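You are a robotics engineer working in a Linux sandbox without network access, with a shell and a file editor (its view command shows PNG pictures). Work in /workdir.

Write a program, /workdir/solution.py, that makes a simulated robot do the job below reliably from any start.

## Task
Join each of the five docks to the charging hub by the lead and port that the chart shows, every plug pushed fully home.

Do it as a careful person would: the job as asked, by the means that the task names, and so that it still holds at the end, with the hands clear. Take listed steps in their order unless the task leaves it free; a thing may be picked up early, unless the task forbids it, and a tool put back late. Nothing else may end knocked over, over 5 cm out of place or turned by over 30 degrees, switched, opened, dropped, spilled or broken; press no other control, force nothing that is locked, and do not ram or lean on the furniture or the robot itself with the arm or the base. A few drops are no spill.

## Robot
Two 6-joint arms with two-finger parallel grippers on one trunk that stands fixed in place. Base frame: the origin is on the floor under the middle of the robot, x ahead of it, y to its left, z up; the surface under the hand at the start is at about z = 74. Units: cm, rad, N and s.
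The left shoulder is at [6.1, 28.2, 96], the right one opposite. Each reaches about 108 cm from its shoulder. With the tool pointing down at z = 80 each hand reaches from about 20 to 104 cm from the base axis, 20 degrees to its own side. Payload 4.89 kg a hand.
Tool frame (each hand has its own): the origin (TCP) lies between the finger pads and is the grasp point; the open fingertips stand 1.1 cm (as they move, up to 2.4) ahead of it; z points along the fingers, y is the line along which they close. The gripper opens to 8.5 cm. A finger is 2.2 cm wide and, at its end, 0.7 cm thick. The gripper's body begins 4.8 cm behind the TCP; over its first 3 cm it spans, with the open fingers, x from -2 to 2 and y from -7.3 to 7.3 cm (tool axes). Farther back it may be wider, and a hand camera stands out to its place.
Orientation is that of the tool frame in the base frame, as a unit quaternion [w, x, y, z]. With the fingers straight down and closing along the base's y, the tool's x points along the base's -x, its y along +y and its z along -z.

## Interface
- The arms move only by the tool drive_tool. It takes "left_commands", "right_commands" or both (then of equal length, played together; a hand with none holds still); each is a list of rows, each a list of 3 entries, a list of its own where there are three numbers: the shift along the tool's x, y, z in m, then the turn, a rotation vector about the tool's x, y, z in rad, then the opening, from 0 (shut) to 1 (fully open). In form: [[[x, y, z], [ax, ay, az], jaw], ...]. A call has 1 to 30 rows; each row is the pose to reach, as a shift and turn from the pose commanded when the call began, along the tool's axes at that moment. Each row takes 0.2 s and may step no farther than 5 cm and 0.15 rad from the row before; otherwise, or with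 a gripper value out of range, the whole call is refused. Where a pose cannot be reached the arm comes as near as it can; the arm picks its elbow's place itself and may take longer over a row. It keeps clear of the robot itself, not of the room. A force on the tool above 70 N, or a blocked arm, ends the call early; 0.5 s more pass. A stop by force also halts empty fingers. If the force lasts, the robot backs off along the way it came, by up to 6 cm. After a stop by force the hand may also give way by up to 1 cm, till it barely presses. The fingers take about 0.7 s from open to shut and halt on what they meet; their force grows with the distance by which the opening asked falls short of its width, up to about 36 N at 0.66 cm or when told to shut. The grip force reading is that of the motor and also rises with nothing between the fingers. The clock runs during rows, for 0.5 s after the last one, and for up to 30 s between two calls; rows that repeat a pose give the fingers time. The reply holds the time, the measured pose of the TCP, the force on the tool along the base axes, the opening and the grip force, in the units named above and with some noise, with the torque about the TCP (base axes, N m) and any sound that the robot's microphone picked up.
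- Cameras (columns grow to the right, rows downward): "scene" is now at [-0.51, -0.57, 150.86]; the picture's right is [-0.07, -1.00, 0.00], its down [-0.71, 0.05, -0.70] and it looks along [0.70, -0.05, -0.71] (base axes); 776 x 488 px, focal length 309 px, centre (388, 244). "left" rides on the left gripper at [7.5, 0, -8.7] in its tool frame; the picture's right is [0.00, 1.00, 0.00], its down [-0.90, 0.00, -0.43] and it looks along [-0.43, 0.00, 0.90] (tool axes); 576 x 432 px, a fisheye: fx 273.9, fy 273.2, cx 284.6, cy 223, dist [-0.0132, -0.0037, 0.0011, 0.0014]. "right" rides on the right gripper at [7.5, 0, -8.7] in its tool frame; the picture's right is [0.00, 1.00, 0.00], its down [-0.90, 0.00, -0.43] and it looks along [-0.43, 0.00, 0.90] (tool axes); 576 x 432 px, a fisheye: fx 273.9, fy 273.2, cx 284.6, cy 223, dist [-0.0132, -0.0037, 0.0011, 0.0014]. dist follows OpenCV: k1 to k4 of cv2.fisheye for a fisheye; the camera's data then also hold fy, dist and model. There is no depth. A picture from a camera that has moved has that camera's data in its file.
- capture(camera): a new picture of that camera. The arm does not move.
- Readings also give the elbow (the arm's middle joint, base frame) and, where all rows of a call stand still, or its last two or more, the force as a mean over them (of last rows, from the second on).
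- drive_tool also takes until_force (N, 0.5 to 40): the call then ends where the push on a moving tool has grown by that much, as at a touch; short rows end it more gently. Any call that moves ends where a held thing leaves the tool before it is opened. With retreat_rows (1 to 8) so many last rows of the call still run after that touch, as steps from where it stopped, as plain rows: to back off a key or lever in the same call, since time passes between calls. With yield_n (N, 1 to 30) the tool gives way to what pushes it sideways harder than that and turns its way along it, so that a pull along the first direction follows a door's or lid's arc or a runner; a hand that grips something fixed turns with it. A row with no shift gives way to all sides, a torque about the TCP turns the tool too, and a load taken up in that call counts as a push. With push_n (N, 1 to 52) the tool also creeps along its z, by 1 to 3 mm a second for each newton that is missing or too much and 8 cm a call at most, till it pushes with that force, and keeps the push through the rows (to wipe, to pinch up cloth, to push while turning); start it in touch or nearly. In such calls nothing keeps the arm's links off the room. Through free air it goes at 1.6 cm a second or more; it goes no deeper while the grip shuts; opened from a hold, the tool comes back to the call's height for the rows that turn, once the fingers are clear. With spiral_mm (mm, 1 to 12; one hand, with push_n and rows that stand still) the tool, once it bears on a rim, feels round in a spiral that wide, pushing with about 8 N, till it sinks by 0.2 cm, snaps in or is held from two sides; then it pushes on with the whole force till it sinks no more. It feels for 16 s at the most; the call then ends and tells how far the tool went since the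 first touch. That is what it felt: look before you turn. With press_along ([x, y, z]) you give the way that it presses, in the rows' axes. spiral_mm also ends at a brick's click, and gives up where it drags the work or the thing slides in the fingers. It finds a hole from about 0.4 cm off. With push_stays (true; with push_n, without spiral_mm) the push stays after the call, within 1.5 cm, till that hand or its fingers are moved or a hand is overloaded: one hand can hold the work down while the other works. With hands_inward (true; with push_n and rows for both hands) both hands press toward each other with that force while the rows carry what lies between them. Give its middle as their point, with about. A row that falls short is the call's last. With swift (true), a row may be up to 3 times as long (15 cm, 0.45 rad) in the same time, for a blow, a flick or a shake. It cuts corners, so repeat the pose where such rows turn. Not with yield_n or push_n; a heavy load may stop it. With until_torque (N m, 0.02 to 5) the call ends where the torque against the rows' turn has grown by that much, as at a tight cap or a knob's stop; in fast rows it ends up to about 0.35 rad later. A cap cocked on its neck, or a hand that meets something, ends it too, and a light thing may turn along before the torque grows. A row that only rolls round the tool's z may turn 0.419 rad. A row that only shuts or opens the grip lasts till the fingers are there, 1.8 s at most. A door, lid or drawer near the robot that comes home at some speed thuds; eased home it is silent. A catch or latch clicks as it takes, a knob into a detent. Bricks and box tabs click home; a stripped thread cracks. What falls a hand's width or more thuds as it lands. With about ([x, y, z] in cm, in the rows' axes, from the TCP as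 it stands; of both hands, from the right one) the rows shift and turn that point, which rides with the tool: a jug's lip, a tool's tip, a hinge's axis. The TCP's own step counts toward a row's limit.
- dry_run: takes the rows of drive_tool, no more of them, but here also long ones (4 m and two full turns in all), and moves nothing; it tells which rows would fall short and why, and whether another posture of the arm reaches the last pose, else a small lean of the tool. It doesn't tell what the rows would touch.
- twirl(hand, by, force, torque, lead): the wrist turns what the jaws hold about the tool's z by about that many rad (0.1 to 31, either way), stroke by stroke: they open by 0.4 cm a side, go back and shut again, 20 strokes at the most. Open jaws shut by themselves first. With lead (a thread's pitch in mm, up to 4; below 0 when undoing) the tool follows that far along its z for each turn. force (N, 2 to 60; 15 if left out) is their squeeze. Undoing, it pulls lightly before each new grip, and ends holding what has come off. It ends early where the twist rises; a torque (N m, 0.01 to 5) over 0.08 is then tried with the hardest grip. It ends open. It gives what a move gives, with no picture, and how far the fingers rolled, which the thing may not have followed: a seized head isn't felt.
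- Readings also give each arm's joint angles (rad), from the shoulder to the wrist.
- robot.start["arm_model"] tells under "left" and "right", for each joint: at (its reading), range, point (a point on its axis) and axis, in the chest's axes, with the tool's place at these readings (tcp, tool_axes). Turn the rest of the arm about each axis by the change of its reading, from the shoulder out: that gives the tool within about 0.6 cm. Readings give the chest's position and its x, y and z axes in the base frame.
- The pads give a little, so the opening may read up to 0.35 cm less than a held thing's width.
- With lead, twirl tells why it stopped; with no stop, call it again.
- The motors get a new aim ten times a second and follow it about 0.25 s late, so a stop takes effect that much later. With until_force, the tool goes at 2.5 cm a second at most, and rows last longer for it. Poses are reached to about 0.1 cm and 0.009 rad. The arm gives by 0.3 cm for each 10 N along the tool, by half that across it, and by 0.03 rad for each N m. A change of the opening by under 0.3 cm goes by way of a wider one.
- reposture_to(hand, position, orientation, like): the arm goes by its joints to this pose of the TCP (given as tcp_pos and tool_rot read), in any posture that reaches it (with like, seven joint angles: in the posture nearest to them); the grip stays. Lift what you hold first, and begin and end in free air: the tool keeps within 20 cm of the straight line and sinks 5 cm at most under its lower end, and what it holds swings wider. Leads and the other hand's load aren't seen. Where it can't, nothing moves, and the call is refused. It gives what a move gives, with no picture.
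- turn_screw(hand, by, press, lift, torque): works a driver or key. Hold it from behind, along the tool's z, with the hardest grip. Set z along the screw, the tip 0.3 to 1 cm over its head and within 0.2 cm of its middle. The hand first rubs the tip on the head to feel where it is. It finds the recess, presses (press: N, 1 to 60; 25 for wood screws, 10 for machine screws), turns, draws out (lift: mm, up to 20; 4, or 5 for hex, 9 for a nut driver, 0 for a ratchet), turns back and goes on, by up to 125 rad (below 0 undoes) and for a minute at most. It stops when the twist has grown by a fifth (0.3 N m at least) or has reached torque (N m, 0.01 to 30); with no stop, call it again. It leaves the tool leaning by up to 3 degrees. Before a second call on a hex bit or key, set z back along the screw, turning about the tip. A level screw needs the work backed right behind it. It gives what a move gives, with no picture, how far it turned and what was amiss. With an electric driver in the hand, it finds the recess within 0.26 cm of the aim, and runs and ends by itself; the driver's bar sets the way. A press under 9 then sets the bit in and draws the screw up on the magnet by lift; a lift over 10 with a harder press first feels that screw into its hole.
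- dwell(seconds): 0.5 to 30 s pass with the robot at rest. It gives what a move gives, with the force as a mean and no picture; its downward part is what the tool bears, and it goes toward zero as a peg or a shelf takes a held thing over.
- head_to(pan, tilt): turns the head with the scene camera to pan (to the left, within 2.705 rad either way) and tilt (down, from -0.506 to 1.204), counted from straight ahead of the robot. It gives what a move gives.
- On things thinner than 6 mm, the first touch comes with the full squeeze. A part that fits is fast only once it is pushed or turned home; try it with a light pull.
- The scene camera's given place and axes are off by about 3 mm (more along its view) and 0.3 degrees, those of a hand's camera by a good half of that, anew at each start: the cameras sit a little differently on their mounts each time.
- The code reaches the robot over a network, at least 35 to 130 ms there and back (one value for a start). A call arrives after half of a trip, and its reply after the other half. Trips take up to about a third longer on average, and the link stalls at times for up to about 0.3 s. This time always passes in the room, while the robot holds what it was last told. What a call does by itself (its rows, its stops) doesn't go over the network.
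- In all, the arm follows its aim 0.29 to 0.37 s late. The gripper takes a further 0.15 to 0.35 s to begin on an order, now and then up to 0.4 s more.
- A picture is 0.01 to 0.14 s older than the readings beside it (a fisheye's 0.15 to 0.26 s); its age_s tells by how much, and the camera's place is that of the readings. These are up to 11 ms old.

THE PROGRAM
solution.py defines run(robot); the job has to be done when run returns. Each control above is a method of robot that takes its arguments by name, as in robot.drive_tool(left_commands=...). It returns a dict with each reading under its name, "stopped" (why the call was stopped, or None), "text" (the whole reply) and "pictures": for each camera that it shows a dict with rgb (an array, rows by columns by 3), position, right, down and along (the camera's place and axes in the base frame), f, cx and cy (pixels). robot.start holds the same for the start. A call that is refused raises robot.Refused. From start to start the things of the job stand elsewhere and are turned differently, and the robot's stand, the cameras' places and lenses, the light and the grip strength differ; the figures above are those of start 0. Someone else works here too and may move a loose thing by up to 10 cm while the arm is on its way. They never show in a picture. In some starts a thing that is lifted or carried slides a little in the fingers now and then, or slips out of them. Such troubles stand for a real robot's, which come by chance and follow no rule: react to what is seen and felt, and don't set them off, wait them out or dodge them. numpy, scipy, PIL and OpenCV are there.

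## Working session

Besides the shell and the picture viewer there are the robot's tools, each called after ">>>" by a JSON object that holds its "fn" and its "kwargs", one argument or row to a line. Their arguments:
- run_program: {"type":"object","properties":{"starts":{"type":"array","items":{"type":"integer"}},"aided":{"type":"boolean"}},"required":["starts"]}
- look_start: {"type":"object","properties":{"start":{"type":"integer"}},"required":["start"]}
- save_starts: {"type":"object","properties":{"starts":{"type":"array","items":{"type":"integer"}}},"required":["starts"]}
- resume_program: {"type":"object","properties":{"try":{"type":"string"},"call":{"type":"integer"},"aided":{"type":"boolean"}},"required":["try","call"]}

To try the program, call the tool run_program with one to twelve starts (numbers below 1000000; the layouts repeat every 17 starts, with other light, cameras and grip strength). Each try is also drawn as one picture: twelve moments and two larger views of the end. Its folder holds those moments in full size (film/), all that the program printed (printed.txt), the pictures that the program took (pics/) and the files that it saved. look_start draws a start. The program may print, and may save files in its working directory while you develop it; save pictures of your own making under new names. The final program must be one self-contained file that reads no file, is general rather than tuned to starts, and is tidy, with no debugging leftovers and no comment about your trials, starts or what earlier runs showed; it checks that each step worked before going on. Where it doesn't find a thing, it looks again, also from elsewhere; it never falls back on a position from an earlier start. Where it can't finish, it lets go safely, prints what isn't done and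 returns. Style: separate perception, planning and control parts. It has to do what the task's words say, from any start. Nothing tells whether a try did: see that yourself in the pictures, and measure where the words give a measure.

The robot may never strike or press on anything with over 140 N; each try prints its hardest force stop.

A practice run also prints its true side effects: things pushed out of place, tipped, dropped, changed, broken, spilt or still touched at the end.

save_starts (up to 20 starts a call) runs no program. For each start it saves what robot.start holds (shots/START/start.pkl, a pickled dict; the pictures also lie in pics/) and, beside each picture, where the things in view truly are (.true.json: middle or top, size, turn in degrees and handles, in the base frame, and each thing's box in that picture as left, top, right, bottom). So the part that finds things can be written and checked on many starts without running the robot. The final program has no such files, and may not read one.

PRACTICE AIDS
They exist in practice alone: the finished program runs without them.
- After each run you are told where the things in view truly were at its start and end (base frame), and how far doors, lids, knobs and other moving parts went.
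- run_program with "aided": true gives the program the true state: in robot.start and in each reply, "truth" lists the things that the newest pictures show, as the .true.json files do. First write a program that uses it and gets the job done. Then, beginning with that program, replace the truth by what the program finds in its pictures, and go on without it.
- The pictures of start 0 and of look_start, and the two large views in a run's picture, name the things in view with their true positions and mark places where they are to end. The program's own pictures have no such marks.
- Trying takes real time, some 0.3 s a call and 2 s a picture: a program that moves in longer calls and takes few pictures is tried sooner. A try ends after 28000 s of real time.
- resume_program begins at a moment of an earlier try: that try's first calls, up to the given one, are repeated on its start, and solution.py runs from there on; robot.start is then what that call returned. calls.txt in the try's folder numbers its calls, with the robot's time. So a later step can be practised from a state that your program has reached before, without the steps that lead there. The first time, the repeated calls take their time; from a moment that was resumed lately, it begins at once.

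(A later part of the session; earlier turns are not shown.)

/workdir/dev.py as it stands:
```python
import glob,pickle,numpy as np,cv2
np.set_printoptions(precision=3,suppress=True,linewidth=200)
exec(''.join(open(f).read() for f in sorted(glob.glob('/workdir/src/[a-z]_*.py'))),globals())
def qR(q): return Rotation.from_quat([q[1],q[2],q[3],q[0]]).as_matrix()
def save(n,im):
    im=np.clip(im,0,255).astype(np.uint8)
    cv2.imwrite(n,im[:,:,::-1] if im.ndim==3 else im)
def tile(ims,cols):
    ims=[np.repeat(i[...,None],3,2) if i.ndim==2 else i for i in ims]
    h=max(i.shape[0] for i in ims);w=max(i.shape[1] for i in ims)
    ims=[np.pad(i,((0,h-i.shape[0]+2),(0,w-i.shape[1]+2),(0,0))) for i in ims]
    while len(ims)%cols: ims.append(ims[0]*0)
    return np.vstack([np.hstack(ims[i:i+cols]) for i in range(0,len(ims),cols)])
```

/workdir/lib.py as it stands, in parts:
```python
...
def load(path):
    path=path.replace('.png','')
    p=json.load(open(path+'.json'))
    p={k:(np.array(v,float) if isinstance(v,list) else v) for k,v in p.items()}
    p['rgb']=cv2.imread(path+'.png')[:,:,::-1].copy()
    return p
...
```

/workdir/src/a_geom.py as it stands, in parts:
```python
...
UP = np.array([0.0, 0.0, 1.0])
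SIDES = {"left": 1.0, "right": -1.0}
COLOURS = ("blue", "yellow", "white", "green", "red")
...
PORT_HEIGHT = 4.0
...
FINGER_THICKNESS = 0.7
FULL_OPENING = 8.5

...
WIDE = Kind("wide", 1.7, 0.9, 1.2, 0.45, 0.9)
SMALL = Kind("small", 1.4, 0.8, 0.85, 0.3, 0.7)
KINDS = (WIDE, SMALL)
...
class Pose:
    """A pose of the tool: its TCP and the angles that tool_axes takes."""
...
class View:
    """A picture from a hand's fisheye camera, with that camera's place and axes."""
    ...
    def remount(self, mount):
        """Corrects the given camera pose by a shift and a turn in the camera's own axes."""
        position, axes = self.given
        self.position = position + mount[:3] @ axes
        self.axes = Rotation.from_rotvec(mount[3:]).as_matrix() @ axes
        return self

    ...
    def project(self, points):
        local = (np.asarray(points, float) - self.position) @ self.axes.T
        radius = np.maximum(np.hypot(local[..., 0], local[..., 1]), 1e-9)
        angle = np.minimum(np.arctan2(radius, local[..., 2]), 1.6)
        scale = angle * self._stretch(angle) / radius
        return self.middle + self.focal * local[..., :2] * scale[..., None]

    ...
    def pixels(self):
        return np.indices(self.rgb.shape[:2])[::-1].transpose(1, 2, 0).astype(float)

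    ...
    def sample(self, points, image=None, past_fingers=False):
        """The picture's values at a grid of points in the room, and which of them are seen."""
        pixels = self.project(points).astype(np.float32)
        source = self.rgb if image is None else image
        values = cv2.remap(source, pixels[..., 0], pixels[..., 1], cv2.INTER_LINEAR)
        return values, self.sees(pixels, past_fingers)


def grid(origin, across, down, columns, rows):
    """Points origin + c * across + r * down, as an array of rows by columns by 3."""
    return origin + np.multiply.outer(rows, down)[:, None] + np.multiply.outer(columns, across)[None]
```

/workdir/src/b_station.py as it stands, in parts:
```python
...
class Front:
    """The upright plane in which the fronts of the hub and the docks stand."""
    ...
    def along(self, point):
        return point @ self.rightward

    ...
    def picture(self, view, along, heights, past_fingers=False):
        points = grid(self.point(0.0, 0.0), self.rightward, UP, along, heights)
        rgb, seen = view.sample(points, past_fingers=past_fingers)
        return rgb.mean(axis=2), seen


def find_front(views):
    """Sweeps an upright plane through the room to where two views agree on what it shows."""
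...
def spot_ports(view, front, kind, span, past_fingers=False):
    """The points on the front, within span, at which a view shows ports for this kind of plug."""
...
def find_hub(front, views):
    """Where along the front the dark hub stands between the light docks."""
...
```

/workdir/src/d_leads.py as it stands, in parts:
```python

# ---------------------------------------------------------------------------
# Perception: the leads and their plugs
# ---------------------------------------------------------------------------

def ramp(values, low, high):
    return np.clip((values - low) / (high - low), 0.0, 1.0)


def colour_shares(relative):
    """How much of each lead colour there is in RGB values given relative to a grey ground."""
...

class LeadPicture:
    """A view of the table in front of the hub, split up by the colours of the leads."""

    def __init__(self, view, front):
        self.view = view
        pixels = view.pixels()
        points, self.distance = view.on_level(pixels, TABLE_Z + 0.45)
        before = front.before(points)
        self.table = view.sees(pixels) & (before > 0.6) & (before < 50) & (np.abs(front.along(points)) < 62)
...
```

>>> {"fn": "run_program", "kwargs": {
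  "starts": [12,13,14,15,16,18,21,23,26],
  "aided": true
}}

```text
start 12: the program ran to its end; ended at 33 s after 24 calls; force stops 0; side effects: none; picture: runs/007_start12/film.png
truly, at the start (base frame, cm): yellow lead middle [63.2, 12.3, 74.3]; yellow wide plug middle [75.5, 14.2, 74.4], turned -99.0 degrees; yellow small plug middle [74.1, 6.5, 74.4], turned -101.0 degrees; blue lead middle [65.0, 21.1, 74.3]; blue wide plug middle [76.9, 26.8, 74.4], turned -80.0 degrees; blue small plug middle [76.1, 19.6, 74.4], turned -73.0 degrees; white lead middle [60.6, -15.1, 74.2]; white wide plug middle [73.0, -16.0, 74.4], turned -113.0 degrees; white small plug middle [69.8, -23.4, 74.4], turned -113.0 degrees; red lead middle [67.2, -9.1, 74.2]; red wide plug middle [77.3, -5.8, 74.4], turned -72.0 degrees; red small plug middle [79.7, -13.4, 74.4], turned -72.0 degrees; green lead middle [67.6, -40.8, 74.2]; green wide plug middle [76.8, -32.4, 74.4], turned -66.0 degrees; green small plug middle [79.9, -39.8, 74.4], turned -66.0 degrees
truly, at the end (base frame, cm): yellow lead middle [63.2, 12.3, 74.3]; yellow wide plug middle [75.5, 14.2, 74.4], turned -99.0 degrees; yellow small plug middle [74.1, 6.5, 74.4], turned -101.0 degrees; blue lead middle [65.0, 21.1, 74.3]; blue wide plug middle [76.9, 26.8, 74.4], turned -80.0 degrees; blue small plug middle [76.1, 19.6, 74.4], turned -73.0 degrees; white lead middle [60.6, -15.1, 74.2]; white wide plug middle [73.0, -16.0, 74.4], turned -113.0 degrees; white small plug middle [69.8, -23.4, 74.4], turned -113.0 degrees; red lead middle [67.2, -9.1, 74.2]; red wide plug middle [77.3, -5.8, 74.4], turned -72.0 degrees; red small plug middle [79.7, -13.4, 74.4], turned -72.0 degrees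; green lead middle [67.6, -40.8, 74.2]; green wide plug middle [76.8, -32.4, 74.4], turned -66.0 degrees; green small plug middle [79.9, -39.8, 74.4], turned -66.0 degrees; charging chart middle [106.9, -16.1, 92.9], turned -95.0 degrees
84.4 0.5

start 13: the program ran to its end; ended at 30 s after 24 calls; force stops 0; side effects: none; picture: runs/007_start13/film.png
truly, at the start (base frame, cm): yellow lead middle [60.2, 29.9, 74.2]; yellow wide plug middle [72.3, 32.1, 74.4], turned -101.0 degrees; yellow small plug middle [71.3, 24.1, 74.4], turned -99.0 degrees; blue lead middle [51.6, 39.4, 74.3]; blue wide plug middle [64.7, 40.4, 74.4], turned -105.0 degrees; blue small plug middle [60.8, 30.9, 74.5], turned -110.0 degrees; white lead middle [53.0, -1.6, 74.3]; white wide plug middle [59.9, 9.0, 74.5], turned -52.0 degrees; white small plug middle [64.7, 2.3, 74.4], turned -53.0 degrees; red lead middle [62.6, 8.0, 74.2]; red wide plug middle [73.9, 13.4, 74.4], turned -83.0 degrees; red small plug middle [74.8, 5.5, 74.4], turned -83.0 degrees; green lead middle [60.3, -28.6, 74.2]; green wide plug middle [69.2, -19.8, 74.4], turned -64.0 degrees; green small plug middle [72.6, -27.1, 74.4], turned -64.0 degrees; charging chart middle [99.8, 8.7, 92.9], turned -95.0 degrees
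truly, at the end (base frame, cm): yellow lead middle [60.2, 29.9, 74.2]; yellow wide plug middle [72.3, 32.1, 74.4], turned -101.0 degrees; yellow small plug middle [71.3, 24.1, 74.4], turned -99.0 degrees; blue lead middle [51.6, 39.4, 74.3]; blue wide plug middle [64.7, 40.4, 74.4], turned -105.0 degrees; blue small plug middle [60.8, 30.9, 74.5], turned -110.0 degrees; white lead middle [53.0, -1.6, 74.3]; white wide plug middle [59.9, 9.0, 74.5], turned -52.0 degrees; white small plug middle [64.7, 2.3, 74.4], turned -53.0 degrees; red lead middle [62.6, 8.0, 74.2]; red wide plug middle [73.9, 13.4, 74.4], turned -83.0 degrees; red small plug middle [74.8, 5.5, 74.4], turned -83.0 degrees; green lead middle [60.3, -28.6, 74.2]; green wide plug middle [69.2, -19.8, 74.4], turned -64.0 degrees; green small plug middle [72.6, -27.1, 74.4], turned -64.0 degrees; charging chart middle [99.8, 8.7, 92.9], turned -95.0 degrees
79.9 -14.0

start 14: the program ran to its end; ended at 32 s after 24 calls; force stops 0; side effects: none; picture: runs/007_start14/film.png
truly, at the start (base frame, cm): yellow lead middle [60.4, 13.0, 74.2]; yellow wide plug middle [70.3, 20.6, 74.4], turned -71.0 degrees; yellow small plug middle [72.8, 13.0, 74.4], turned -71.0 degrees; blue lead middle [58.1, 28.0, 74.2]; blue wide plug middle [68.6, 34.7, 74.4], turned -76.0 degrees; blue small plug middle [70.4, 26.8, 74.4], turned -76.0 degrees; white lead middle [55.7, -6.7, 74.3]; white wide plug middle [67.1, -1.3, 74.4], turned -86.0 degrees; white small plug middle [67.8, -9.4, 74.4], turned -82.0 degrees; red lead middle [61.5, 0.5, 74.2]; red wide plug middle [73.0, 5.2, 74.4], turned -85.0 degrees; red small plug middle [73.5, -2.8, 74.4], turned -85.0 degrees; green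 lead middle [61.7, -34.5, 74.2]; green wide plug middle [71.8, -27.2, 74.4], turned -73.0 degrees; green small plug middle [74.0, -34.8, 74.4], turned -73.0 degrees
truly, at the end (base frame, cm): yellow lead middle [60.4, 13.0, 74.2]; yellow wide plug middle [70.3, 20.6, 74.4], turned -71.0 degrees; yellow small plug middle [72.8, 13.0, 74.4], turned -71.0 degrees; blue lead middle [58.1, 28.0, 74.2]; blue wide plug middle [68.6, 34.7, 74.4], turned -76.0 degrees; blue small plug middle [70.4, 26.8, 74.4], turned -76.0 degrees; white lead middle [55.7, -6.7, 74.3]; white wide plug middle [67.1, -1.3, 74.4], turned -86.0 degrees; white small plug middle [67.8, -9.4, 74.4], turned -82.0 degrees; red lead middle [61.5, 0.5, 74.2]; red wide plug middle [73.0, 5.2, 74.4], turned -85.0 degrees; red small plug middle [73.5, -2.8, 74.4], turned -85.0 degrees; green lead middle [61.7, -34.5, 74.2]; green wide plug middle [71.8, -27.2, 74.4], turned -73.0 degrees; green small plug middle [74.0, -34.8, 74.4], turned -73.0 degrees
79.6 -5.0

start 15: the program ran to its end; ended at 30 s after 24 calls; force stops 0; side effects: none; picture: runs/007_start15/film.png
truly, at the start (base frame, cm): yellow lead middle [61.4, 19.7, 74.3]; yellow wide plug middle [72.6, 26.1, 74.4], turned -80.0 degrees; yellow small plug middle [73.3, 17.8, 74.5], turned -77.0 degrees; blue lead middle [60.7, 30.8, 74.2]; blue wide plug middle [68.9, 40.3, 74.4], turned -59.0 degrees; blue small plug middle [72.8, 33.3, 74.4], turned -59.0 degrees; white lead middle [54.7, -13.0, 74.2]; white wide plug middle [65.5, -6.6, 74.4], turned -78.0 degrees; white small plug middle [67.0, -14.5, 74.4], turned -78.0 degrees; red lead middle [61.3, 17.4, 74.4]; red wide plug middle [73.7,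 11.6, 74.4], turned -123.0 degrees; red small plug middle [66.0, 7.0, 74.4], turned -130.0 degrees; green lead middle [53.4, -23.1, 74.2]; green wide plug middle [65.6, -20.4, 74.4], turned -97.0 degrees; green small plug middle [64.6, -28.4, 74.4], turned -97.0 degrees
truly, at the end (base frame, cm): yellow lead middle [61.4, 19.7, 74.3]; yellow wide plug middle [72.6, 26.1, 74.4], turned -80.0 degrees; yellow small plug middle [73.3, 17.8, 74.5], turned -77.0 degrees; blue lead middle [60.7, 30.8, 74.2]; blue wide plug middle [68.9, 40.3, 74.4], turned -59.0 degrees; blue small plug middle [72.8, 33.3, 74.4], turned -59.0 degrees; white lead middle [54.7, -13.0, 74.2]; white wide plug middle [65.5, -6.6, 74.4], turned -78.0 degrees; white small plug middle [67.0, -14.5, 74.4], turned -78.0 degrees; red lead middle [61.3, 17.4, 74.4]; red wide plug middle [73.7, 11.6, 74.4], turned -123.0 degrees; red small plug middle [66.0, 7.0, 74.4], turned -130.0 degrees; green lead middle [53.4, -23.1, 74.2]; green wide plug middle [65.6, -20.4, 74.4], turned -97.0 degrees; green small plug middle [64.6, -28.4, 74.4], turned -97.0 degrees
80.2 -8.5

start 16: the program ran to its end; ended at 32 s after 24 calls; force stops 0; side effects: none; picture: runs/007_start16/film.png
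truly, at the start (base frame, cm): yellow lead middle [54.3, 20.6, 74.4]; yellow wide plug middle [66.7, 22.1, 74.4], turned -100.0 degrees; yellow small plug middle [65.0, 14.3, 74.4], turned -99.0 degrees; blue lead middle [53.1, 27.8, 74.2]; blue wide plug middle [62.0, 36.5, 74.4], turned -64.0 degrees; blue small plug middle [65.5, 29.3, 74.4], turned -65.0 degrees; white lead middle [51.4, -2.1, 74.3]; white wide plug middle [62.1, 4.6, 74.4], turned -79.0 degrees; white small plug middle [63.6, -3.2, 74.4], turned -79.0 degrees; red lead middle [59.6, -1.9, 74.2]; red wide plug middle [69.8, 5.6, 74.4], turned -73.0 degrees; red small plug middle [72.0, -2.1, 74.4], turned -73.0 degrees; green lead middle [52.6, -30.7, 74.2]; green wide plug middle [63.5, -24.5, 74.4], turned -79.0 degrees; green small plug middle [64.9, -32.4, 74.4], turned -79.0 degrees
truly, at the end (base frame, cm): yellow lead middle [54.3, 20.6, 74.4]; yellow wide plug middle [66.7, 22.1, 74.4], turned -100.0 degrees; yellow small plug middle [65.0, 14.3, 74.4], turned -99.0 degrees; blue lead middle [53.1, 27.8, 74.2]; blue wide plug middle [62.0, 36.5, 74.4], turned -64.0 degrees; blue small plug middle [65.5, 29.3, 74.4], turned -65.0 degrees; white lead middle [51.4, -2.1, 74.3]; white wide plug middle [62.1, 4.6, 74.4], turned -79.0 degrees; white small plug middle [63.6, -3.2, 74.4], turned -79.0 degrees; red lead middle [59.6, -1.9, 74.2]; red wide plug middle [69.8, 5.6, 74.4], turned -73.0 degrees; red small plug middle [72.0, -2.1, 74.4], turned -73.0 degrees; green lead middle [52.6, -30.7, 74.2]; green wide plug middle [63.5, -24.5, 74.4], turned -79.0 degrees; green small plug middle [64.9, -32.4, 74.4], turned -79.0 degrees
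74.9 -8.5

start 18: the program ran to its end; ended at 30 s after 24 calls; force stops 0; side effects: none; picture: runs/007_start18/film.png
truly, at the start (base frame, cm): yellow lead middle [55.7, -8.1, 74.2]; yellow wide plug middle [66.5, -2.2, 74.4], turned -80.0 degrees; yellow small plug middle [68.2, -10.0, 74.4], turned -81.0 degrees; blue lead middle [47.1, 14.8, 74.2]; blue wide plug middle [58.9, 19.0, 74.4], turned -89.0 degrees; blue small plug middle [58.8, 11.0, 74.4], turned -89.0 degrees; white lead middle [53.5, -25.1, 74.2]; white wide plug middle [65.6, -22.2, 74.4], turned -95.0 degrees; white small plug middle [64.8, -30.2, 74.4], turned -95.0 degrees; red lead middle [56.2, -9.5, 74.4]; red wide plug middle [69.0, -6.3, 74.4], turned -91.0 degrees; red small plug middle [66.9, -14.1, 74.4], turned -93.0 degrees; green lead middle [53.8, -47.4, 74.2]; green wide plug middle [63.6, -39.7, 74.4], turned -71.0 degrees; green small plug middle [66.1, -47.2, 74.4], turned -71.0 degrees
truly, at the end (base frame, cm): yellow lead middle [55.7, -8.1, 74.2]; yellow wide plug middle [66.5, -2.2, 74.4], turned -80.0 degrees; yellow small plug middle [68.2, -10.0, 74.4], turned -81.0 degrees; blue lead middle [47.1, 14.8, 74.2]; blue wide plug middle [58.9, 19.0, 74.4], turned -89.0 degrees; blue small plug middle [58.8, 11.0, 74.4], turned -89.0 degrees; white lead middle [53.5, -25.1, 74.2]; white wide plug middle [65.6, -22.2, 74.4], turned -95.0 degrees; white small plug middle [64.8, -30.2, 74.4], turned -95.0 degrees; red lead middle [56.2, -9.5, 74.4]; red wide plug middle [69.0, -6.3, 74.4], turned -91.0 degrees; red small plug middle [66.9, -14.1, 74.4], turned -93.0 degrees; green lead middle [53.8, -47.4, 74.2]; green wide plug middle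 [63.6, -39.7, 74.4], turned -71.0 degrees; green small plug middle [66.1, -47.2, 74.4], turned -71.0 degrees; charging chart middle [96.0, -15.1, 92.9], turned -80.0 degrees
74.9 3.0

start 21: the program ran to its end; ended at 30 s after 24 calls; force stops 0; side effects: none; picture: runs/007_start21/film.png
truly, at the start (base frame, cm): yellow lead middle [59.1, 18.2, 74.2]; yellow wide plug middle [70.8, 23.1, 74.4], turned -84.0 degrees; yellow small plug middle [70.9, 15.4, 74.4], turned -87.0 degrees; blue lead middle [54.8, 30.8, 74.4]; blue wide plug middle [65.4, 32.3, 74.5], turned 100.0 degrees; blue small plug middle [62.3, 20.8, 74.5], turned 38.0 degrees; white lead middle [50.6, -7.8, 74.2]; white wide plug middle [61.6, -2.0, 74.4], turned -81.0 degrees; white small plug middle [62.8, -9.9, 74.4], turned -81.0 degrees; red lead middle [61.1, 2.8, 74.2]; red wide plug middle [71.2, 9.4, 74.4], turned -70.0 degrees; red small plug middle [73.8, 1.9, 74.4], turned -70.0 degrees; green lead middle [53.1, -27.6, 74.2]; green wide plug middle [63.9, -21.5, 74.4], turned -79.0 degrees; green small plug middle [65.3, -29.4, 74.4], turned -79.0 degrees
truly, at the end (base frame, cm): yellow lead middle [59.1, 18.2, 74.2]; yellow wide plug middle [70.8, 23.1, 74.4], turned -84.0 degrees; yellow small plug middle [70.9, 15.4, 74.4], turned -87.0 degrees; blue lead middle [54.8, 30.8, 74.4]; blue wide plug middle [65.4, 32.3, 74.5], turned 100.0 degrees; blue small plug middle [62.3, 20.8, 74.5], turned 38.0 degrees; white lead middle [50.6, -7.8, 74.2]; white wide plug middle [61.6, -2.0, 74.4], turned -81.0 degrees; white small plug middle [62.8, -9.9, 74.4], turned -81.0 degrees; red lead middle [61.1, 2.8, 74.2]; red wide plug middle [71.2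, 9.4, 74.4], turned -70.0 degrees; red small plug middle [73.8, 1.9, 74.4], turned -70.0 degrees; green lead middle [53.1, -27.6, 74.2]; green wide plug middle [63.9, -21.5, 74.4], turned -79.0 degrees; green small plug middle [65.3, -29.4, 74.4], turned -79.0 degrees
79.9 -8.5

start 23: the program ran to its end; ended at 32 s after 24 calls; force stops 0; side effects: none; picture: runs/007_start23/film.png
truly, at the start (base frame, cm): yellow lead middle [54.1, 17.5, 74.3]; yellow wide plug middle [65.1, 26.4, 74.4], turned -63.0 degrees; yellow small plug middle [64.5, 17.7, 74.5], turned -60.0 degrees; blue lead middle [61.2, 42.8, 74.2]; blue wide plug middle [73.5, 40.8, 74.4], turned -118.0 degrees; blue small plug middle [69.7, 33.8, 74.4], turned -118.0 degrees; white lead middle [53.2, -4.3, 74.2]; white wide plug middle [64.5, 1.2, 74.4], turned -83.0 degrees; white small plug middle [65.4, -6.8, 74.4], turned -83.0 degrees; red lead middle [62.0, 9.7, 74.2]; red wide plug middle [74.2, 11.3, 74.4], turned -101.0 degrees; red small plug middle [72.9, 3.5, 74.4], turned -102.0 degrees; green lead middle [54.5, -21.9, 74.2]; green wide plug middle [65.4, -15.8, 74.4], turned -79.0 degrees; green small plug middle [66.8, -23.6, 74.4], turned -79.0 degrees
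truly, at the end (base frame, cm): yellow lead middle [54.1, 17.5, 74.3]; yellow wide plug middle [65.1, 26.4, 74.4], turned -63.0 degrees; yellow small plug middle [64.5, 17.7, 74.5], turned -60.0 degrees; blue lead middle [61.2, 42.8, 74.2]; blue wide plug middle [73.5, 40.8, 74.4], turned -118.0 degrees; blue small plug middle [69.7, 33.8, 74.4], turned -118.0 degrees; white lead middle [53.2, -4.3, 74.2]; white wide plug middle [64.5, 1.2, 74.4], turned -83.0 degrees; white small plug middle [65.4, -6.8, 74.4], turned -83.0 degrees; red lead middle [62.0, 9.7, 74.2]; red wide plug middle [74.2, 11.3, 74.4], turned -101.0 degrees; red small plug middle [72.9, 3.5, 74.4], turned -102.0 degrees; green lead middle [54.5, -21.9, 74.2]; green wide plug middle [65.4, -15.8, 74.4], turned -79.0 degrees; green small plug middle [66.8, -23.6, 74.4], turned -79.0 degrees
80.2 -13.0

start 26: the program ran to its end; ended at 31 s after 24 calls; force stops 0; side effects: none; picture: runs/007_start26/film.png
truly, at the start (base frame, cm): yellow lead middle [55.8, 17.1, 74.2]; yellow wide plug middle [67.4, 21.8, 74.4], turned -87.0 degrees; yellow small plug middle [67.7, 13.8, 74.4], turned -87.0 degrees; blue lead middle [47.6, 30.7, 74.2]; blue wide plug middle [59.7, 33.8, 74.4], turned -95.0 degrees; blue small plug middle [59.0, 25.8, 74.4], turned -95.0 degrees; white lead middle [49.3, -2.3, 74.2]; white wide plug middle [61.2, -1.5, 74.4], turned -103.0 degrees; white small plug middle [60.1, -9.0, 74.4], turned -103.0 degrees; red lead middle [54.9, -1.8, 74.3]; red wide plug middle [66.4, 3.2, 74.4], turned -85.0 degrees; red small plug middle [67.0, -4.8, 74.4], turned -85.0 degrees; green lead middle [58.3, -27.2, 74.2]; green wide plug middle [70.6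, -24.8, 74.4], turned -98.0 degrees; green small plug middle [69.4, -32.7, 74.4], turned -98.0 degrees; charging chart middle [95.0, 0.2, 92.9], turned -89.0 degrees
truly, at the end (base frame, cm): yellow lead middle [55.8, 17.1, 74.2]; yellow wide plug middle [67.4, 21.8, 74.4], turned -87.0 degrees; yellow small plug middle [67.7, 13.8, 74.4], turned -87.0 degrees; blue lead middle [47.6, 30.7, 74.2]; blue wide plug middle [59.7, 33.8, 74.4], turned -95.0 degrees; blue small plug middle [59.0, 25.8, 74.4], turned -95.0 degrees; white lead middle [49.3, -2.3, 74.2]; white wide plug middle [61.2, -1.5, 74.4], turned -103.0 degrees; white small plug middle [60.1, -9.0, 74.4], turned -103.0 degrees; red lead middle [54.9, -1.8, 74.3]; red wide plug middle [66.4, 3.2, 74.4], turned -85.0 degrees; red small plug middle [67.0, -4.8, 74.4], turned -85.0 degrees; green lead middle [58.3, -27.2, 74.2]; green wide plug middle [70.6, -24.8, 74.4], turned -98.0 degrees; green small plug middle [69.4, -32.7, 74.4], turned -98.0 degrees
74.8 -3.5
```

```bash
cd /workdir && cat > t1.py <<'E'
from dev import *
STARTS=[12,13,14,15,16,18,21,23,26]
def views(s,run='007'):
    log=pickle.load(open(f'runs/{run}_start{s}/log.pkl','rb')); D={}
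    for e in log:
        v=View(e['picture'],e['side'],Pose(e['tcp'],*e['angles']),e['opening'],np.zeros(6)); v.truth=e['truth']
        D.setdefault(e['tag'],[]).append(v)
    return D
E
cat > t3.py <<'E'
from t1 import *
D=views(13)
ims=[v.rgb[::-1,::-1][90:] for v in D['close']]+[views(s)['chart'][0].rgb[::-1,::-1][90:] for s in (12,18,21,23)]
save('v/a.png',tile(ims,3))
E
python3 t3.py
```

```text
(no output)
```

View /workdir/v/a.png

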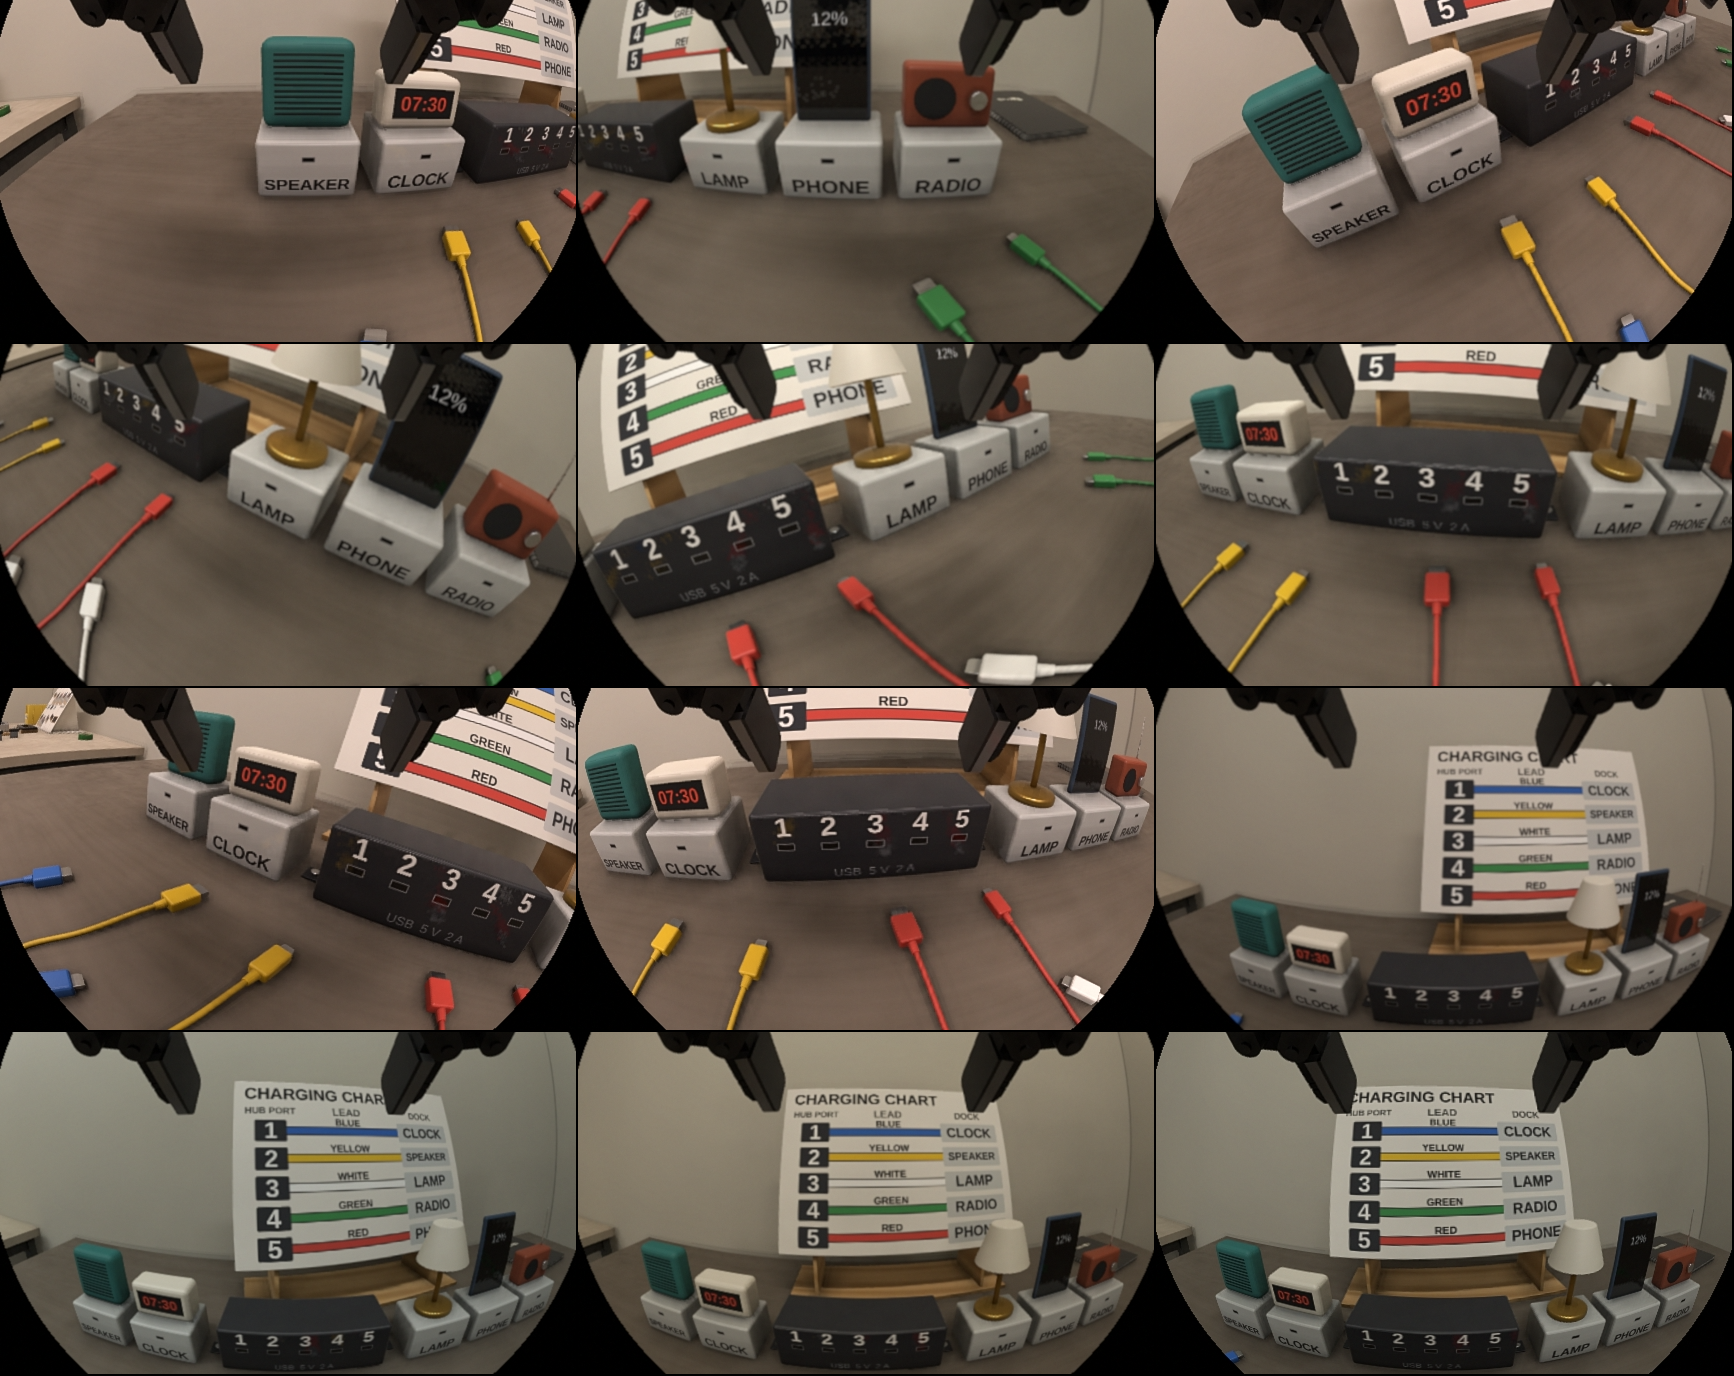

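```bash
cd /workdir && cat >> src/b_station.py <<'E'


@dataclass(eq=False)
class Port:
    """A socket: the middle of its mouth, and the pixels at which some views show it."""
    kind: Kind
    point: np.ndarray
    sightings: list = field(default_factory=list)


def gather_ports(views, front, hub):
    """The five hub ports and five dock ports, left to right, that these views show most often."""
    ports = []
    for view in views:
        for middle in hub + np.arange(-56, 57, 7.0):
            kind = WIDE if abs(middle - hub) < 10 else SMALL
            line = front.point(middle, PORT_HEIGHT) - view.position
            if np.linalg.norm(line) > 36 or line @ front.inward < 0.55 * np.linalg.norm(line):
                continue
            for point in spot_ports(view, front, kind, (middle - 3.7, middle + 3.7)):
                port = next((p for p in ports if p.kind is kind and np.linalg.norm(p.point - point) < 1.2), None)
                if port is None:
                    port = Port(kind, point)
                    ports.append(port)
                if all(other is not view for other, _ in port.sightings):
                    port.sightings.append((view, view.project(point)))
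    ports.sort(key=lambda port: -len(port.sightings))
    chosen = [port for kind in KINDS for port in [p for p in ports if p.kind is kind][:len(COLOURS)]]
    return sorted(chosen, key=lambda port: front.along(port.point))


def adjust(ports, front):
    """Fits the ports' places, the front and both cameras' mounts to all sightings at once.

    Moves the ports to their fitted places; returns the front, the mounts and the errors in pixels.
    """
    def unpack(values):
        fitted = Front(values[0], values[1])
        mounts = dict(zip(SIDES, values[3:15].reshape(2, 6) * MOUNT_SPREAD))
        offsets = values[15:].reshape(-1, 3)
        points = [fitted.point(along, values[2] + 0.03 * up, 0.03 * out) for along, up, out in offsets]
        return fitted, mounts, points

    def misses(values):
        _, mounts, points = unpack(values)
        for view in {view for port in ports for view, _ in port.sightings}:
            view.remount(mounts[view.side])
        return np.array([view.project(point) - pixel
                         for port, point in zip(ports, points) for view, pixel in port.sightings])

    def residuals(values):
        priors = np.concatenate([values[3:15], values[16::3], values[17::3]])
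        return np.concatenate([misses(values).ravel() / 0.2, priors])

    start = [front.distance, front.yaw, PORT_HEIGHT] + [0.0] * 12
    start += [value for port in ports for value in (front.along(port.point), 0.0, 0.0)]
    values = least_squares(residuals, start, loss="soft_l1", f_scale=2.0, x_scale="jac", max_nfev=40).x
    front, mounts, points = unpack(values)
    for port, point in zip(ports, points):
        port.point = point
    return front, mounts, np.linalg.norm(misses(values), axis=1)
E
sed -i 's/^FULL_OPENING = 8.5/FULL_OPENING = 8.5\nMOUNT_SPREAD = np.array([0.15, 0.15, 0.25, 0.003, 0.003, 0.003])/' src/a_geom.py
cat > t3.py <<'E'
from t1 import *
import time
for s in STARTS:
    D=views(s); f=find_front(D['over']); hub=find_hub(f,D['over']); t=time.time()
    for it in range(2):
        P=gather_ports(D['close'],f,hub); f,m,e=adjust(P,f)
    pts=np.array([p.point for p in P])
    print(s,'t %.1f'%(time.time()-t),'d %.2f yaw %.4f'%(f.distance,f.yaw),'err',np.percentile(e,[50,90,100]).round(2),[len(p.sightings) for p in P],'z %.2f'%pts[:,2].mean(),(pts[:,1]-pts[4,1]).round(2))
    print('    ',(m['left']*[1,1,1,100,100,100]).round(2),(m['right']*[1,1,1,100,100,100]).round(2),(pts[:,2]-pts[:,2].mean()).round(2))
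E
python3 t3.py
```

```text
12 t 1.6 d 84.90 yaw -0.0005 err [0.08 0.16 0.21] [4, 5, 5, 5, 4, 4, 6, 5, 3, 2] z 78.03 [ 28.02  17.52   7.2    3.6    0.    -3.59  -7.2  -17.49 -27.48 -37.46]
     [ 0.    0.05  0.03  0.15  0.06 -0.17] [-0.31  0.07  0.4   0.6   0.09  0.36] [ 0.   -0.01  0.   -0.   -0.   -0.   -0.   -0.    0.01  0.01]
13 t 0.9 d 79.93 yaw -0.0016 err [0.08 0.16 0.22] [3, 5, 6, 5, 4, 4, 5, 5, 3, 2] z 77.99 [ 28.    17.49   7.19   3.6    0.    -3.59  -7.2  -17.5  -27.49 -37.48]
     [ 0.1   0.17 -0.07  0.14  0.21  0.05] [ 0.01 -0.09  0.38  0.12  0.04  0.33] [-0.    0.    0.01  0.    0.   -0.   -0.01 -0.01  0.01  0.  ]
14 t 1.0 d 79.90 yaw -0.0023 err [0.14 0.24 0.43] [3, 5, 6, 5, 4, 5, 5, 5, 3, 2] z 78.10 [ 27.96  17.46   7.17   3.59   0.    -3.59  -7.19 -17.48 -27.47 -37.44]
     [-0.01  0.16  0.28  0.32 -0.15  0.31] [ 0.11 -0.02 -0.03  0.64  0.22  0.12] [-0.03 -0.    0.03  0.02  0.   -0.   -0.01 -0.01 -0.   -0.  ]
15 t 1.0 d 79.95 yaw -0.0001 err [0.1  0.19 0.28] [3, 4, 6, 5, 4, 4, 5, 5, 3, 2] z 77.95 [ 28.03  17.52   7.19   3.6    0.    -3.6   -7.2  -17.51 -27.51 -37.51]
     [ 0.09 -0.05 -0.16 -0.29  0.05 -0.15] [ 0.15 -0.08 -0.29  0.05  0.16 -0.12] [ 0.01  0.    0.   -0.   -0.   -0.01 -0.01 -0.    0.    0.01]
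16 t 0.8 d 74.96 yaw 0.0002 err [0.09 0.19 0.27] [3, 4, 6, 5, 4, 4, 5, 5, 3, 2] z 77.96 [ 27.97  17.48   7.19   3.59   0.    -3.6   -7.2  -17.5  -27.5  -37.51]
     [-0.01  0.08  0.27 -0.01  0.11  0.11] [ 0.06 -0.14  0.16 -0.1   0.03  0.21] [-0.02 -0.01  0.01  0.01  0.01  0.    0.   -0.   -0.01 -0.01]
18 t 1.1 d 74.94 yaw -0.0002 err [0.11 0.2  0.38] [3, 5, 5, 4, 4, 6, 6, 4, 3, 2] z 78.02 [ 27.99  17.5    7.19   3.6    0.    -3.6   -7.19 -17.49 -27.48 -37.47]
     [ 0.    0.21  0.19 -0.17  0.11 -0.15] [ 0.2   0.23 -0.23  0.28  0.43 -0.13] [ 0.   -0.    0.01  0.    0.01 -0.   -0.   -0.   -0.   -0.01]
21 t 1.1 d 79.89 yaw -0.0031 err [0.19 0.4  0.56] [3, 4, 6, 5, 4, 4, 6, 5, 3, 2] z 78.10 [ 27.98  17.46   7.17   3.59   0.    -3.6   -7.19 -17.5  -27.49 -37.47]
     [ 0.32  0.05 -0.1   0.35  0.28  0.2 ] [ 0.03  0.1  -0.03  0.22  0.03 -0.3 ] [-0.05 -0.03  0.01  0.01  0.01  0.01 -0.    0.01  0.03  0.02]
23 t 1.0 d 79.96 yaw -0.0004 err [0.1  0.27 0.34] [3, 5, 6, 5, 4, 4, 5, 5, 3, 2] z 78.03 [ 27.99  17.49   7.19   3.59   0.    -3.59  -7.2  -17.5  -27.5  -37.49]
     [-0.09  0.01 -0.16  0.26  0.11 -0.46] [-0.04 -0.03 -0.2  -0.23  0.38 -0.41] [-0.   -0.01  0.    0.01  0.   -0.   -0.01 -0.01  0.    0.  ]
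26 t 1.0 d 74.94 yaw -0.0019 err [0.13 0.27 0.39] [3, 5, 6, 5, 4, 4, 5, 5, 3, 2] z 78.03 [ 28.03  17.52   7.21   3.61   0.    -3.6   -7.21 -17.52 -27.51 -37.49]
     [ 0.17 -0.02 -0.13  0.29 -0.06  0.04] [ 0.11  0.08  0.17  0.4  -0.01 -0.06] [-0.03 -0.01  0.01  0.01  0.    0.01 -0.    0.    0.01  0.  ]
```

```bash
cd /workdir && python3 - <<'E'
s=open('src/d_leads.py').read()
a=s.index('def ramp('); b=s.index('class LeadPicture')
head=s[a:b]
open('src/d_leads.py','w').write(s[:a]+s[b:])
open('src/c_chart.py','w').write('''

# ---------------------------------------------------------------------------
# Perception: the chart
# ---------------------------------------------------------------------------

'''+head+'''def port_label(port, front):
    """The print beside a port, cut to its outline: a digit over a hub port, a word under a dock's."""
    half, top, bottom = (1.3, 7.0, 4.7) if port.kind is WIDE else (4.1, 2.7, 0.55)
    view = min((view for view, _ in port.sightings), key=lambda v: np.linalg.norm(v.position - port.point))
    grey, _ = front.picture(view, front.along(port.point) + np.arange(-half, half, 0.04), np.arange(top, bottom, -0.04))
    ink = np.abs(grey - np.median(grey))
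    labels, count = ndimage.label(ink > 0.5 * np.percentile(ink, 99))
    letters = [k for k, window in enumerate(ndimage.find_objects(labels), 1) if labels[window].shape[0] > 15]
    rows, columns = np.nonzero(np.isin(labels, letters)) if letters else np.nonzero(np.ones_like(labels))
    return grey[max(rows.min() - 3, 0):rows.max() + 4, max(columns.min() - 3, 0):columns.max() + 4]


def likeness(label, strip, heights):
    """The best correlation of a label with any part of a strip, at these heights in pixels."""
    best = -1.0
    for height, squeeze in itertools.product(heights, np.geomspace(0.6, 1.4, 18)):
        width = round(label.shape[1] / label.shape[0] * height * squeeze)
        if width < strip.shape[1]:
            pattern = cv2.resize(label, (width, height), interpolation=cv2.INTER_AREA)
            best = max(best, cv2.matchTemplate(strip, pattern, cv2.TM_CCOEFF_NORMED).max())
    return best


def number_tiles(rgb, seen, step):
    """The middles (column, row) of the five dark tiles that begin the chart's rows, top down."""
    light = rgb.max(axis=2)
    paper = ndimage.grey_closing(light, round(6 / step))
    dark = ndimage.binary_closing((light < 0.5 * paper) & seen)
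    dark = ndimage.binary_opening(ndimage.binary_fill_holes(dark), np.ones((round(1.6 / step),) * 2))
    labels, count = ndimage.label(dark)
    middles = [[(w[1].start + w[1].stop - 1) / 2, (w[0].start + w[0].stop - 1) / 2]
               for w in ndimage.find_objects(labels) if 2.0 < max(labels[w].shape) * step < 6.5]
    middles = np.array(sorted(middles, key=lambda middle: middle[1]))
    best, tiles = 0.25, None
    for top, bottom in itertools.combinations(middles, 2):
        pitch = (bottom - top) / (len(COLOURS) - 1)
        if 2.5 < pitch[1] * step < 7.0 and abs(pitch[0]) < 0.3 * pitch[1]:
            gaps = np.linalg.norm(top + np.outer(range(len(COLOURS)), pitch) - middles[:, None], axis=2)
            if gaps.min(axis=0).max() < best * pitch[1]:
                best, tiles = gaps.min(axis=0).max() / pitch[1], middles[gaps.argmin(axis=0)]
    return tiles


def chart_rows(view, front, hub):
    """The chart's rows as level strips, 40 pixels from row to row, each beginning with its tile."""
    step = 0.1
    points = grid(front.point(hub, 0.0, -19.0), front.rightward, UP, np.arange(-45, 45, step), np.arange(42, 2, -step))
    rgb, seen = view.sample(points, past_fingers=True)
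    tiles = number_tiles(rgb, seen, step)
    if tiles is None:
        return None
    down = (tiles[-1] - tiles[0]) / (len(tiles) - 1)

    def strip(tile, slope):
        across = down[1] * np.array([1.0, slope])
        pixels = grid(tile, across, down, np.arange(-28, 340) / 40, np.arange(-20, 21) / 40).astype(np.float32)
        return cv2.remap(rgb, pixels[..., 0], pixels[..., 1], cv2.INTER_LINEAR)

    def evenness(strip):
        bar = strip[14:27, 60:180]
        return np.abs(np.diff(bar.mean(axis=1), axis=0)).sum()

    return [max((strip(tile, slope) for slope in np.arange(-0.25, 0.25, 0.008)), key=evenness) for tile in tiles]


def assign(scores):
    """The best column for each row, and by how much that beats the best other assignment."""
    rows, columns = linear_sum_assignment(scores, maximize=True)
    totals = sorted(scores[rows, list(order)].sum() for order in itertools.permutations(columns))
    return columns, totals[-1] - totals[-2]


def read_chart(view, front, hub, ports):
    """The port for each plug, as a dict by (colour, kind); None if the chart is not read surely."""
    strips = chart_rows(view, front, hub)
    if strips is None:
        return None
    colour_scores = []
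    for strip in strips:
        paper = np.percentile(strip[:, 60:180], 80, axis=(0, 1))
        shares = colour_shares(np.median(strip[18:23, 60:180], axis=(0, 1)) / paper)
        shares["white"] = 1 - max(shares.values())
        colour_scores.append([shares[colour] for colour in COLOURS])
    colours, margin = assign(np.array(colour_scores))
    wiring = {}
    for kind, window, heights in ((WIDE, np.s_[2:-2, 8:48], range(20, 33, 2)),
                                  (SMALL, np.s_[5:-5, 170:], range(12, 24, 2))):
        sockets = [port for port in ports if port.kind is kind]
        labels = [port_label(port, front) for port in sockets]
        scores = np.array([[likeness(label, strip[window].mean(axis=2), heights) for label in labels]
                           for strip in strips])
        order, lead = assign(scores)
        margin = min(margin, lead)
        wiring.update({(COLOURS[c], kind): sockets[k] for c, k in zip(colours, order)})
    return wiring if margin > 0.1 else None
''')
E
cat > t3.py <<'E'
from t1 import *
import time,dev
ims=[]
oa=dev.assign
def assign(sc):
    c,m=oa(sc); print(c,round(m,2),sc[range(5),c].round(2),end=' | '); return c,m
dev.assign=assign
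for s in STARTS:
    D=views(s); f=find_front(D['over']); hub=find_hub(f,D['over'])
    P=gather_ports(D['close'],f,hub); f,m,e=adjust(P,f)
    v=D['chart'][0].remount(m['left']); t=time.time()
    w=read_chart(v,f,hub,P); print(w is not None,round(time.time()-t,1))
    S=chart_rows(v,f,hub)
    if S is not None: ims.append(np.vstack(S+[tile([port_label(p,f)[::2,::2] for p in P if p.kind is k],5)[:,:368] for k in ()]))
    if s==12: labs=tile([port_label(p,f) for p in P],5)
save('v/a.png',tile(ims,3)); save('v/b.png',labs)
E
python3 t3.py
```

```text
[0 1 2 3 4] 0.37 [0.94 0.83 1.   0.18 0.55] | [0 1 2 3 4] 0.38 [0.95 0.97 0.97 0.97 0.95] | [1 3 2 0 4] 0.01 [0.85 0.41 0.83 0.78 0.29] | False 1.3
[0 1 2 3 4] 1.3 [0.92 0.89 1.   0.81 0.65] | [0 1 2 3 4] 0.38 [0.97 0.96 0.97 0.98 0.95] | [1 0 2 4 3] 0.29 [0.82 0.79 0.84 0.67 0.35] | True 1.3
[0 1 2 3 4] 1.07 [0.95 0.76 1.   0.53 0.59] | [0 1 2 3 4] 0.37 [0.96 0.95 0.95 0.94 0.94] | [1 0 2 3 4] 0.09 [0.82 0.79 0.84 0.33 0.34] | False 1.2
[0 1 2 3 4] 0.16 [0.94 0.82 1.   0.08 0.4 ] | [0 1 2 3 4] 0.4 [0.95 0.96 0.97 0.96 0.95] | [1 0 2 4 3] 0.03 [0.87 0.82 0.85 0.29 0.36] | False 1.2
[2 0 1 4 3] 0.0 [1.   0.93 0.89 0.   0.77] | [4 0 1 2 3] 0.25 [0.33 0.96 0.96 0.97 0.98] | [3 1 0 2 4] 0.19 [0.32 0.83 0.79 0.85 0.55] | False 1.3
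[0 1 2 3 4] 1.41 [0.98 0.9  1.   0.7  0.72] | [0 1 2 3 4] 0.43 [0.97 0.97 0.96 0.98 0.96] | [1 0 2 4 3] 0.08 [0.83 0.74 0.84 0.38 0.34] | False 1.2
[0 1 2 3 4] 1.2 [0.95 0.89 1.   0.62 0.6 ] | [0 1 2 3 4] 0.42 [0.97 0.95 0.98 0.97 0.96] | [1 0 2 4 3] 0.01 [0.84 0.75 0.84 0.31 0.27] | False 1.2
[0 1 2 3 4] 1.25 [0.99 0.88 1.   0.63 0.72] | [0 1 2 3 4] 0.46 [0.96 0.94 0.98 0.97 0.97] | [1 0 2 4 3] 0.24 [0.81 0.72 0.81 0.32 0.59] | True 1.2
[0 1 2 3 4] 0.22 [0.96 0.96 1.   0.11 0.55] | [0 1 2 3 4] 0.4 [0.97 0.95 0.96 0.97 0.96] | [1 0 2 4 3] 0.06 [0.85 0.79 0.82 0.31 0.35] | False 1.2
```

View /workdir/v/a.png

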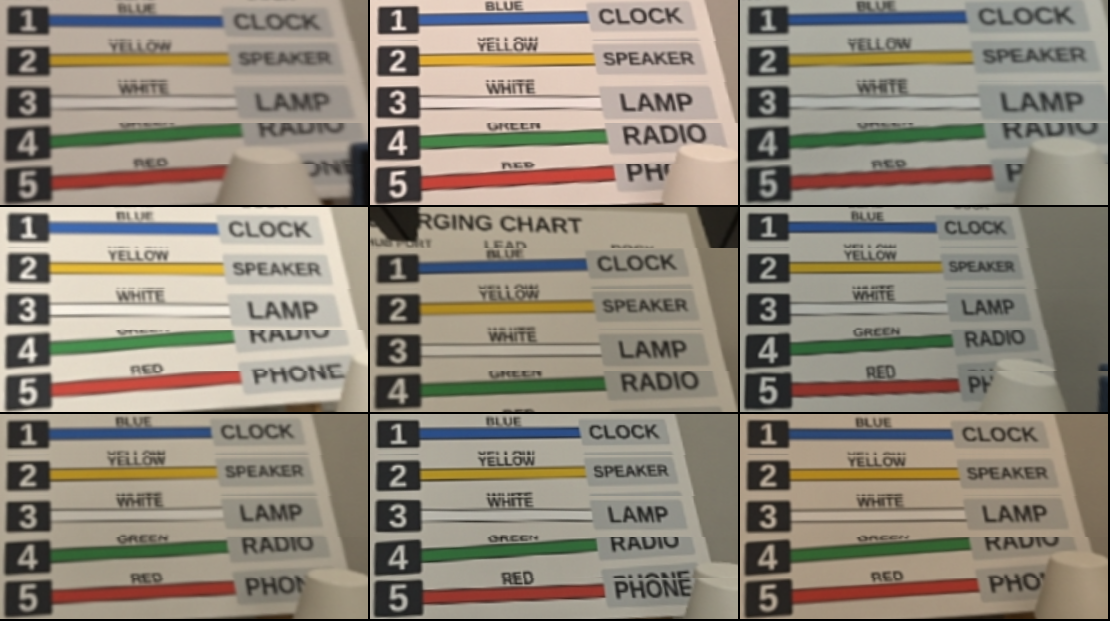

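```bash
cd /workdir && python3 - <<'E'
s=open('src/c_chart.py').read()
s=s.replace('''    def evenness(strip):
        bar = strip[14:27, 60:180]
        return np.abs(np.diff(bar.mean(axis=1), axis=0)).sum()
''','''    def crispness(strip):
        return (np.diff(strip[9:32, 55:190].mean(axis=1), axis=0) ** 2).sum()
''').replace("key=evenness","key=crispness").replace("view.sample(points, past_fingers=True)","view.sample(points)")
s=s.replace('''               for w in ndimage.find_objects(labels) if 2.0 < max(labels[w].shape) * step < 6.5]''','''               for w in ndimage.find_objects(labels) if 2.0 < max(labels[w].shape) * step < 6.5
               and (ndimage.binary_erosion(dark[w], iterations=3) & (light[w] > 0.55 * paper[w])).any()]''')
open('src/c_chart.py','w').write(s)
E
python3 t3.py
```

```text
[0 1 2 3 4] 1.57 [0.95 0.85 1.   0.87 0.78] | [0 1 2 3 4] 0.38 [0.95 0.97 0.96 0.97 0.96] | [1 0 2 4 3] 0.03 [0.85 0.91 0.83 0.8  0.37] | False 1.2
False 0.1
False 0.1
False 0.1
[0 1 2 3 4] 1.59 [0.97 0.91 1.   0.88 0.8 ] | [0 1 2 3 4] 0.44 [0.96 0.95 0.97 0.98 0.97] | [1 0 2 4 3] 0.65 [0.86 0.77 0.85 0.82 0.79] | True 1.2
False 0.1
[0 1 2 3 4] 1.61 [0.96 0.93 1.   0.87 0.81] | [0 1 2 3 4] 0.41 [0.97 0.95 0.98 0.97 0.96] | [1 0 2 4 3] 0.49 [0.87 0.78 0.83 0.82 0.54] | True 1.2
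False 0.1
False 0.1
```

```bash
cd /workdir && sed -i 's/rgb, seen = view.sample(points)/rgb, seen = view.sample(points, past_fingers=True)/' src/c_chart.py && python3 t3.py | cut -c 50-
```

```text
1 2 3 4] 0.38 [0.95 0.97 0.96 0.97 0.96] | [1 0 2 4 3] 0.03 [0.85 0.91 0.83 0.8  0.37] | False 1.2
1 2 3 4] 0.38 [0.97 0.96 0.97 0.98 0.96] | [1 0 2 4 3] 0.38 [0.86 0.79 0.84 0.84 0.4 ] | True 1.1
1 2 3 4] 0.37 [0.96 0.95 0.95 0.94 0.94] | [1 0 2 4 3] 0.39 [0.85 0.8  0.84 0.84 0.41] | True 1.1
 2 3 4] 0.4 [0.96 0.96 0.97 0.96 0.96] | [1 0 2 4 3] 0.7 [0.87 0.82 0.85 0.82 0.82] | True 1.2
1 2 3 4] 0.43 [0.96 0.95 0.97 0.98 0.97] | [1 0 2 4 3] 0.69 [0.86 0.76 0.86 0.84 0.79] | True 1.2
 2 3 4] 0.43 [0.97 0.97 0.96 0.99 0.96] | [1 0 2 4 3] 0.31 [0.84 0.74 0.84 0.77 0.36] | True 1.2
1 2 3 4] 0.42 [0.97 0.95 0.98 0.97 0.96] | [1 0 2 4 3] 0.52 [0.84 0.75 0.84 0.84 0.55] | True 1.2
 2 3 4] 0.46 [0.97 0.94 0.98 0.98 0.97] | [1 0 2 4 3] 0.57 [0.81 0.71 0.82 0.84 0.78] | True 1.2
1 2 3 4] 0.4 [0.97 0.95 0.96 0.97 0.97] | [1 0 2 4 3] 0.49 [0.85 0.8  0.81 0.83 0.54] | True 1.2
```

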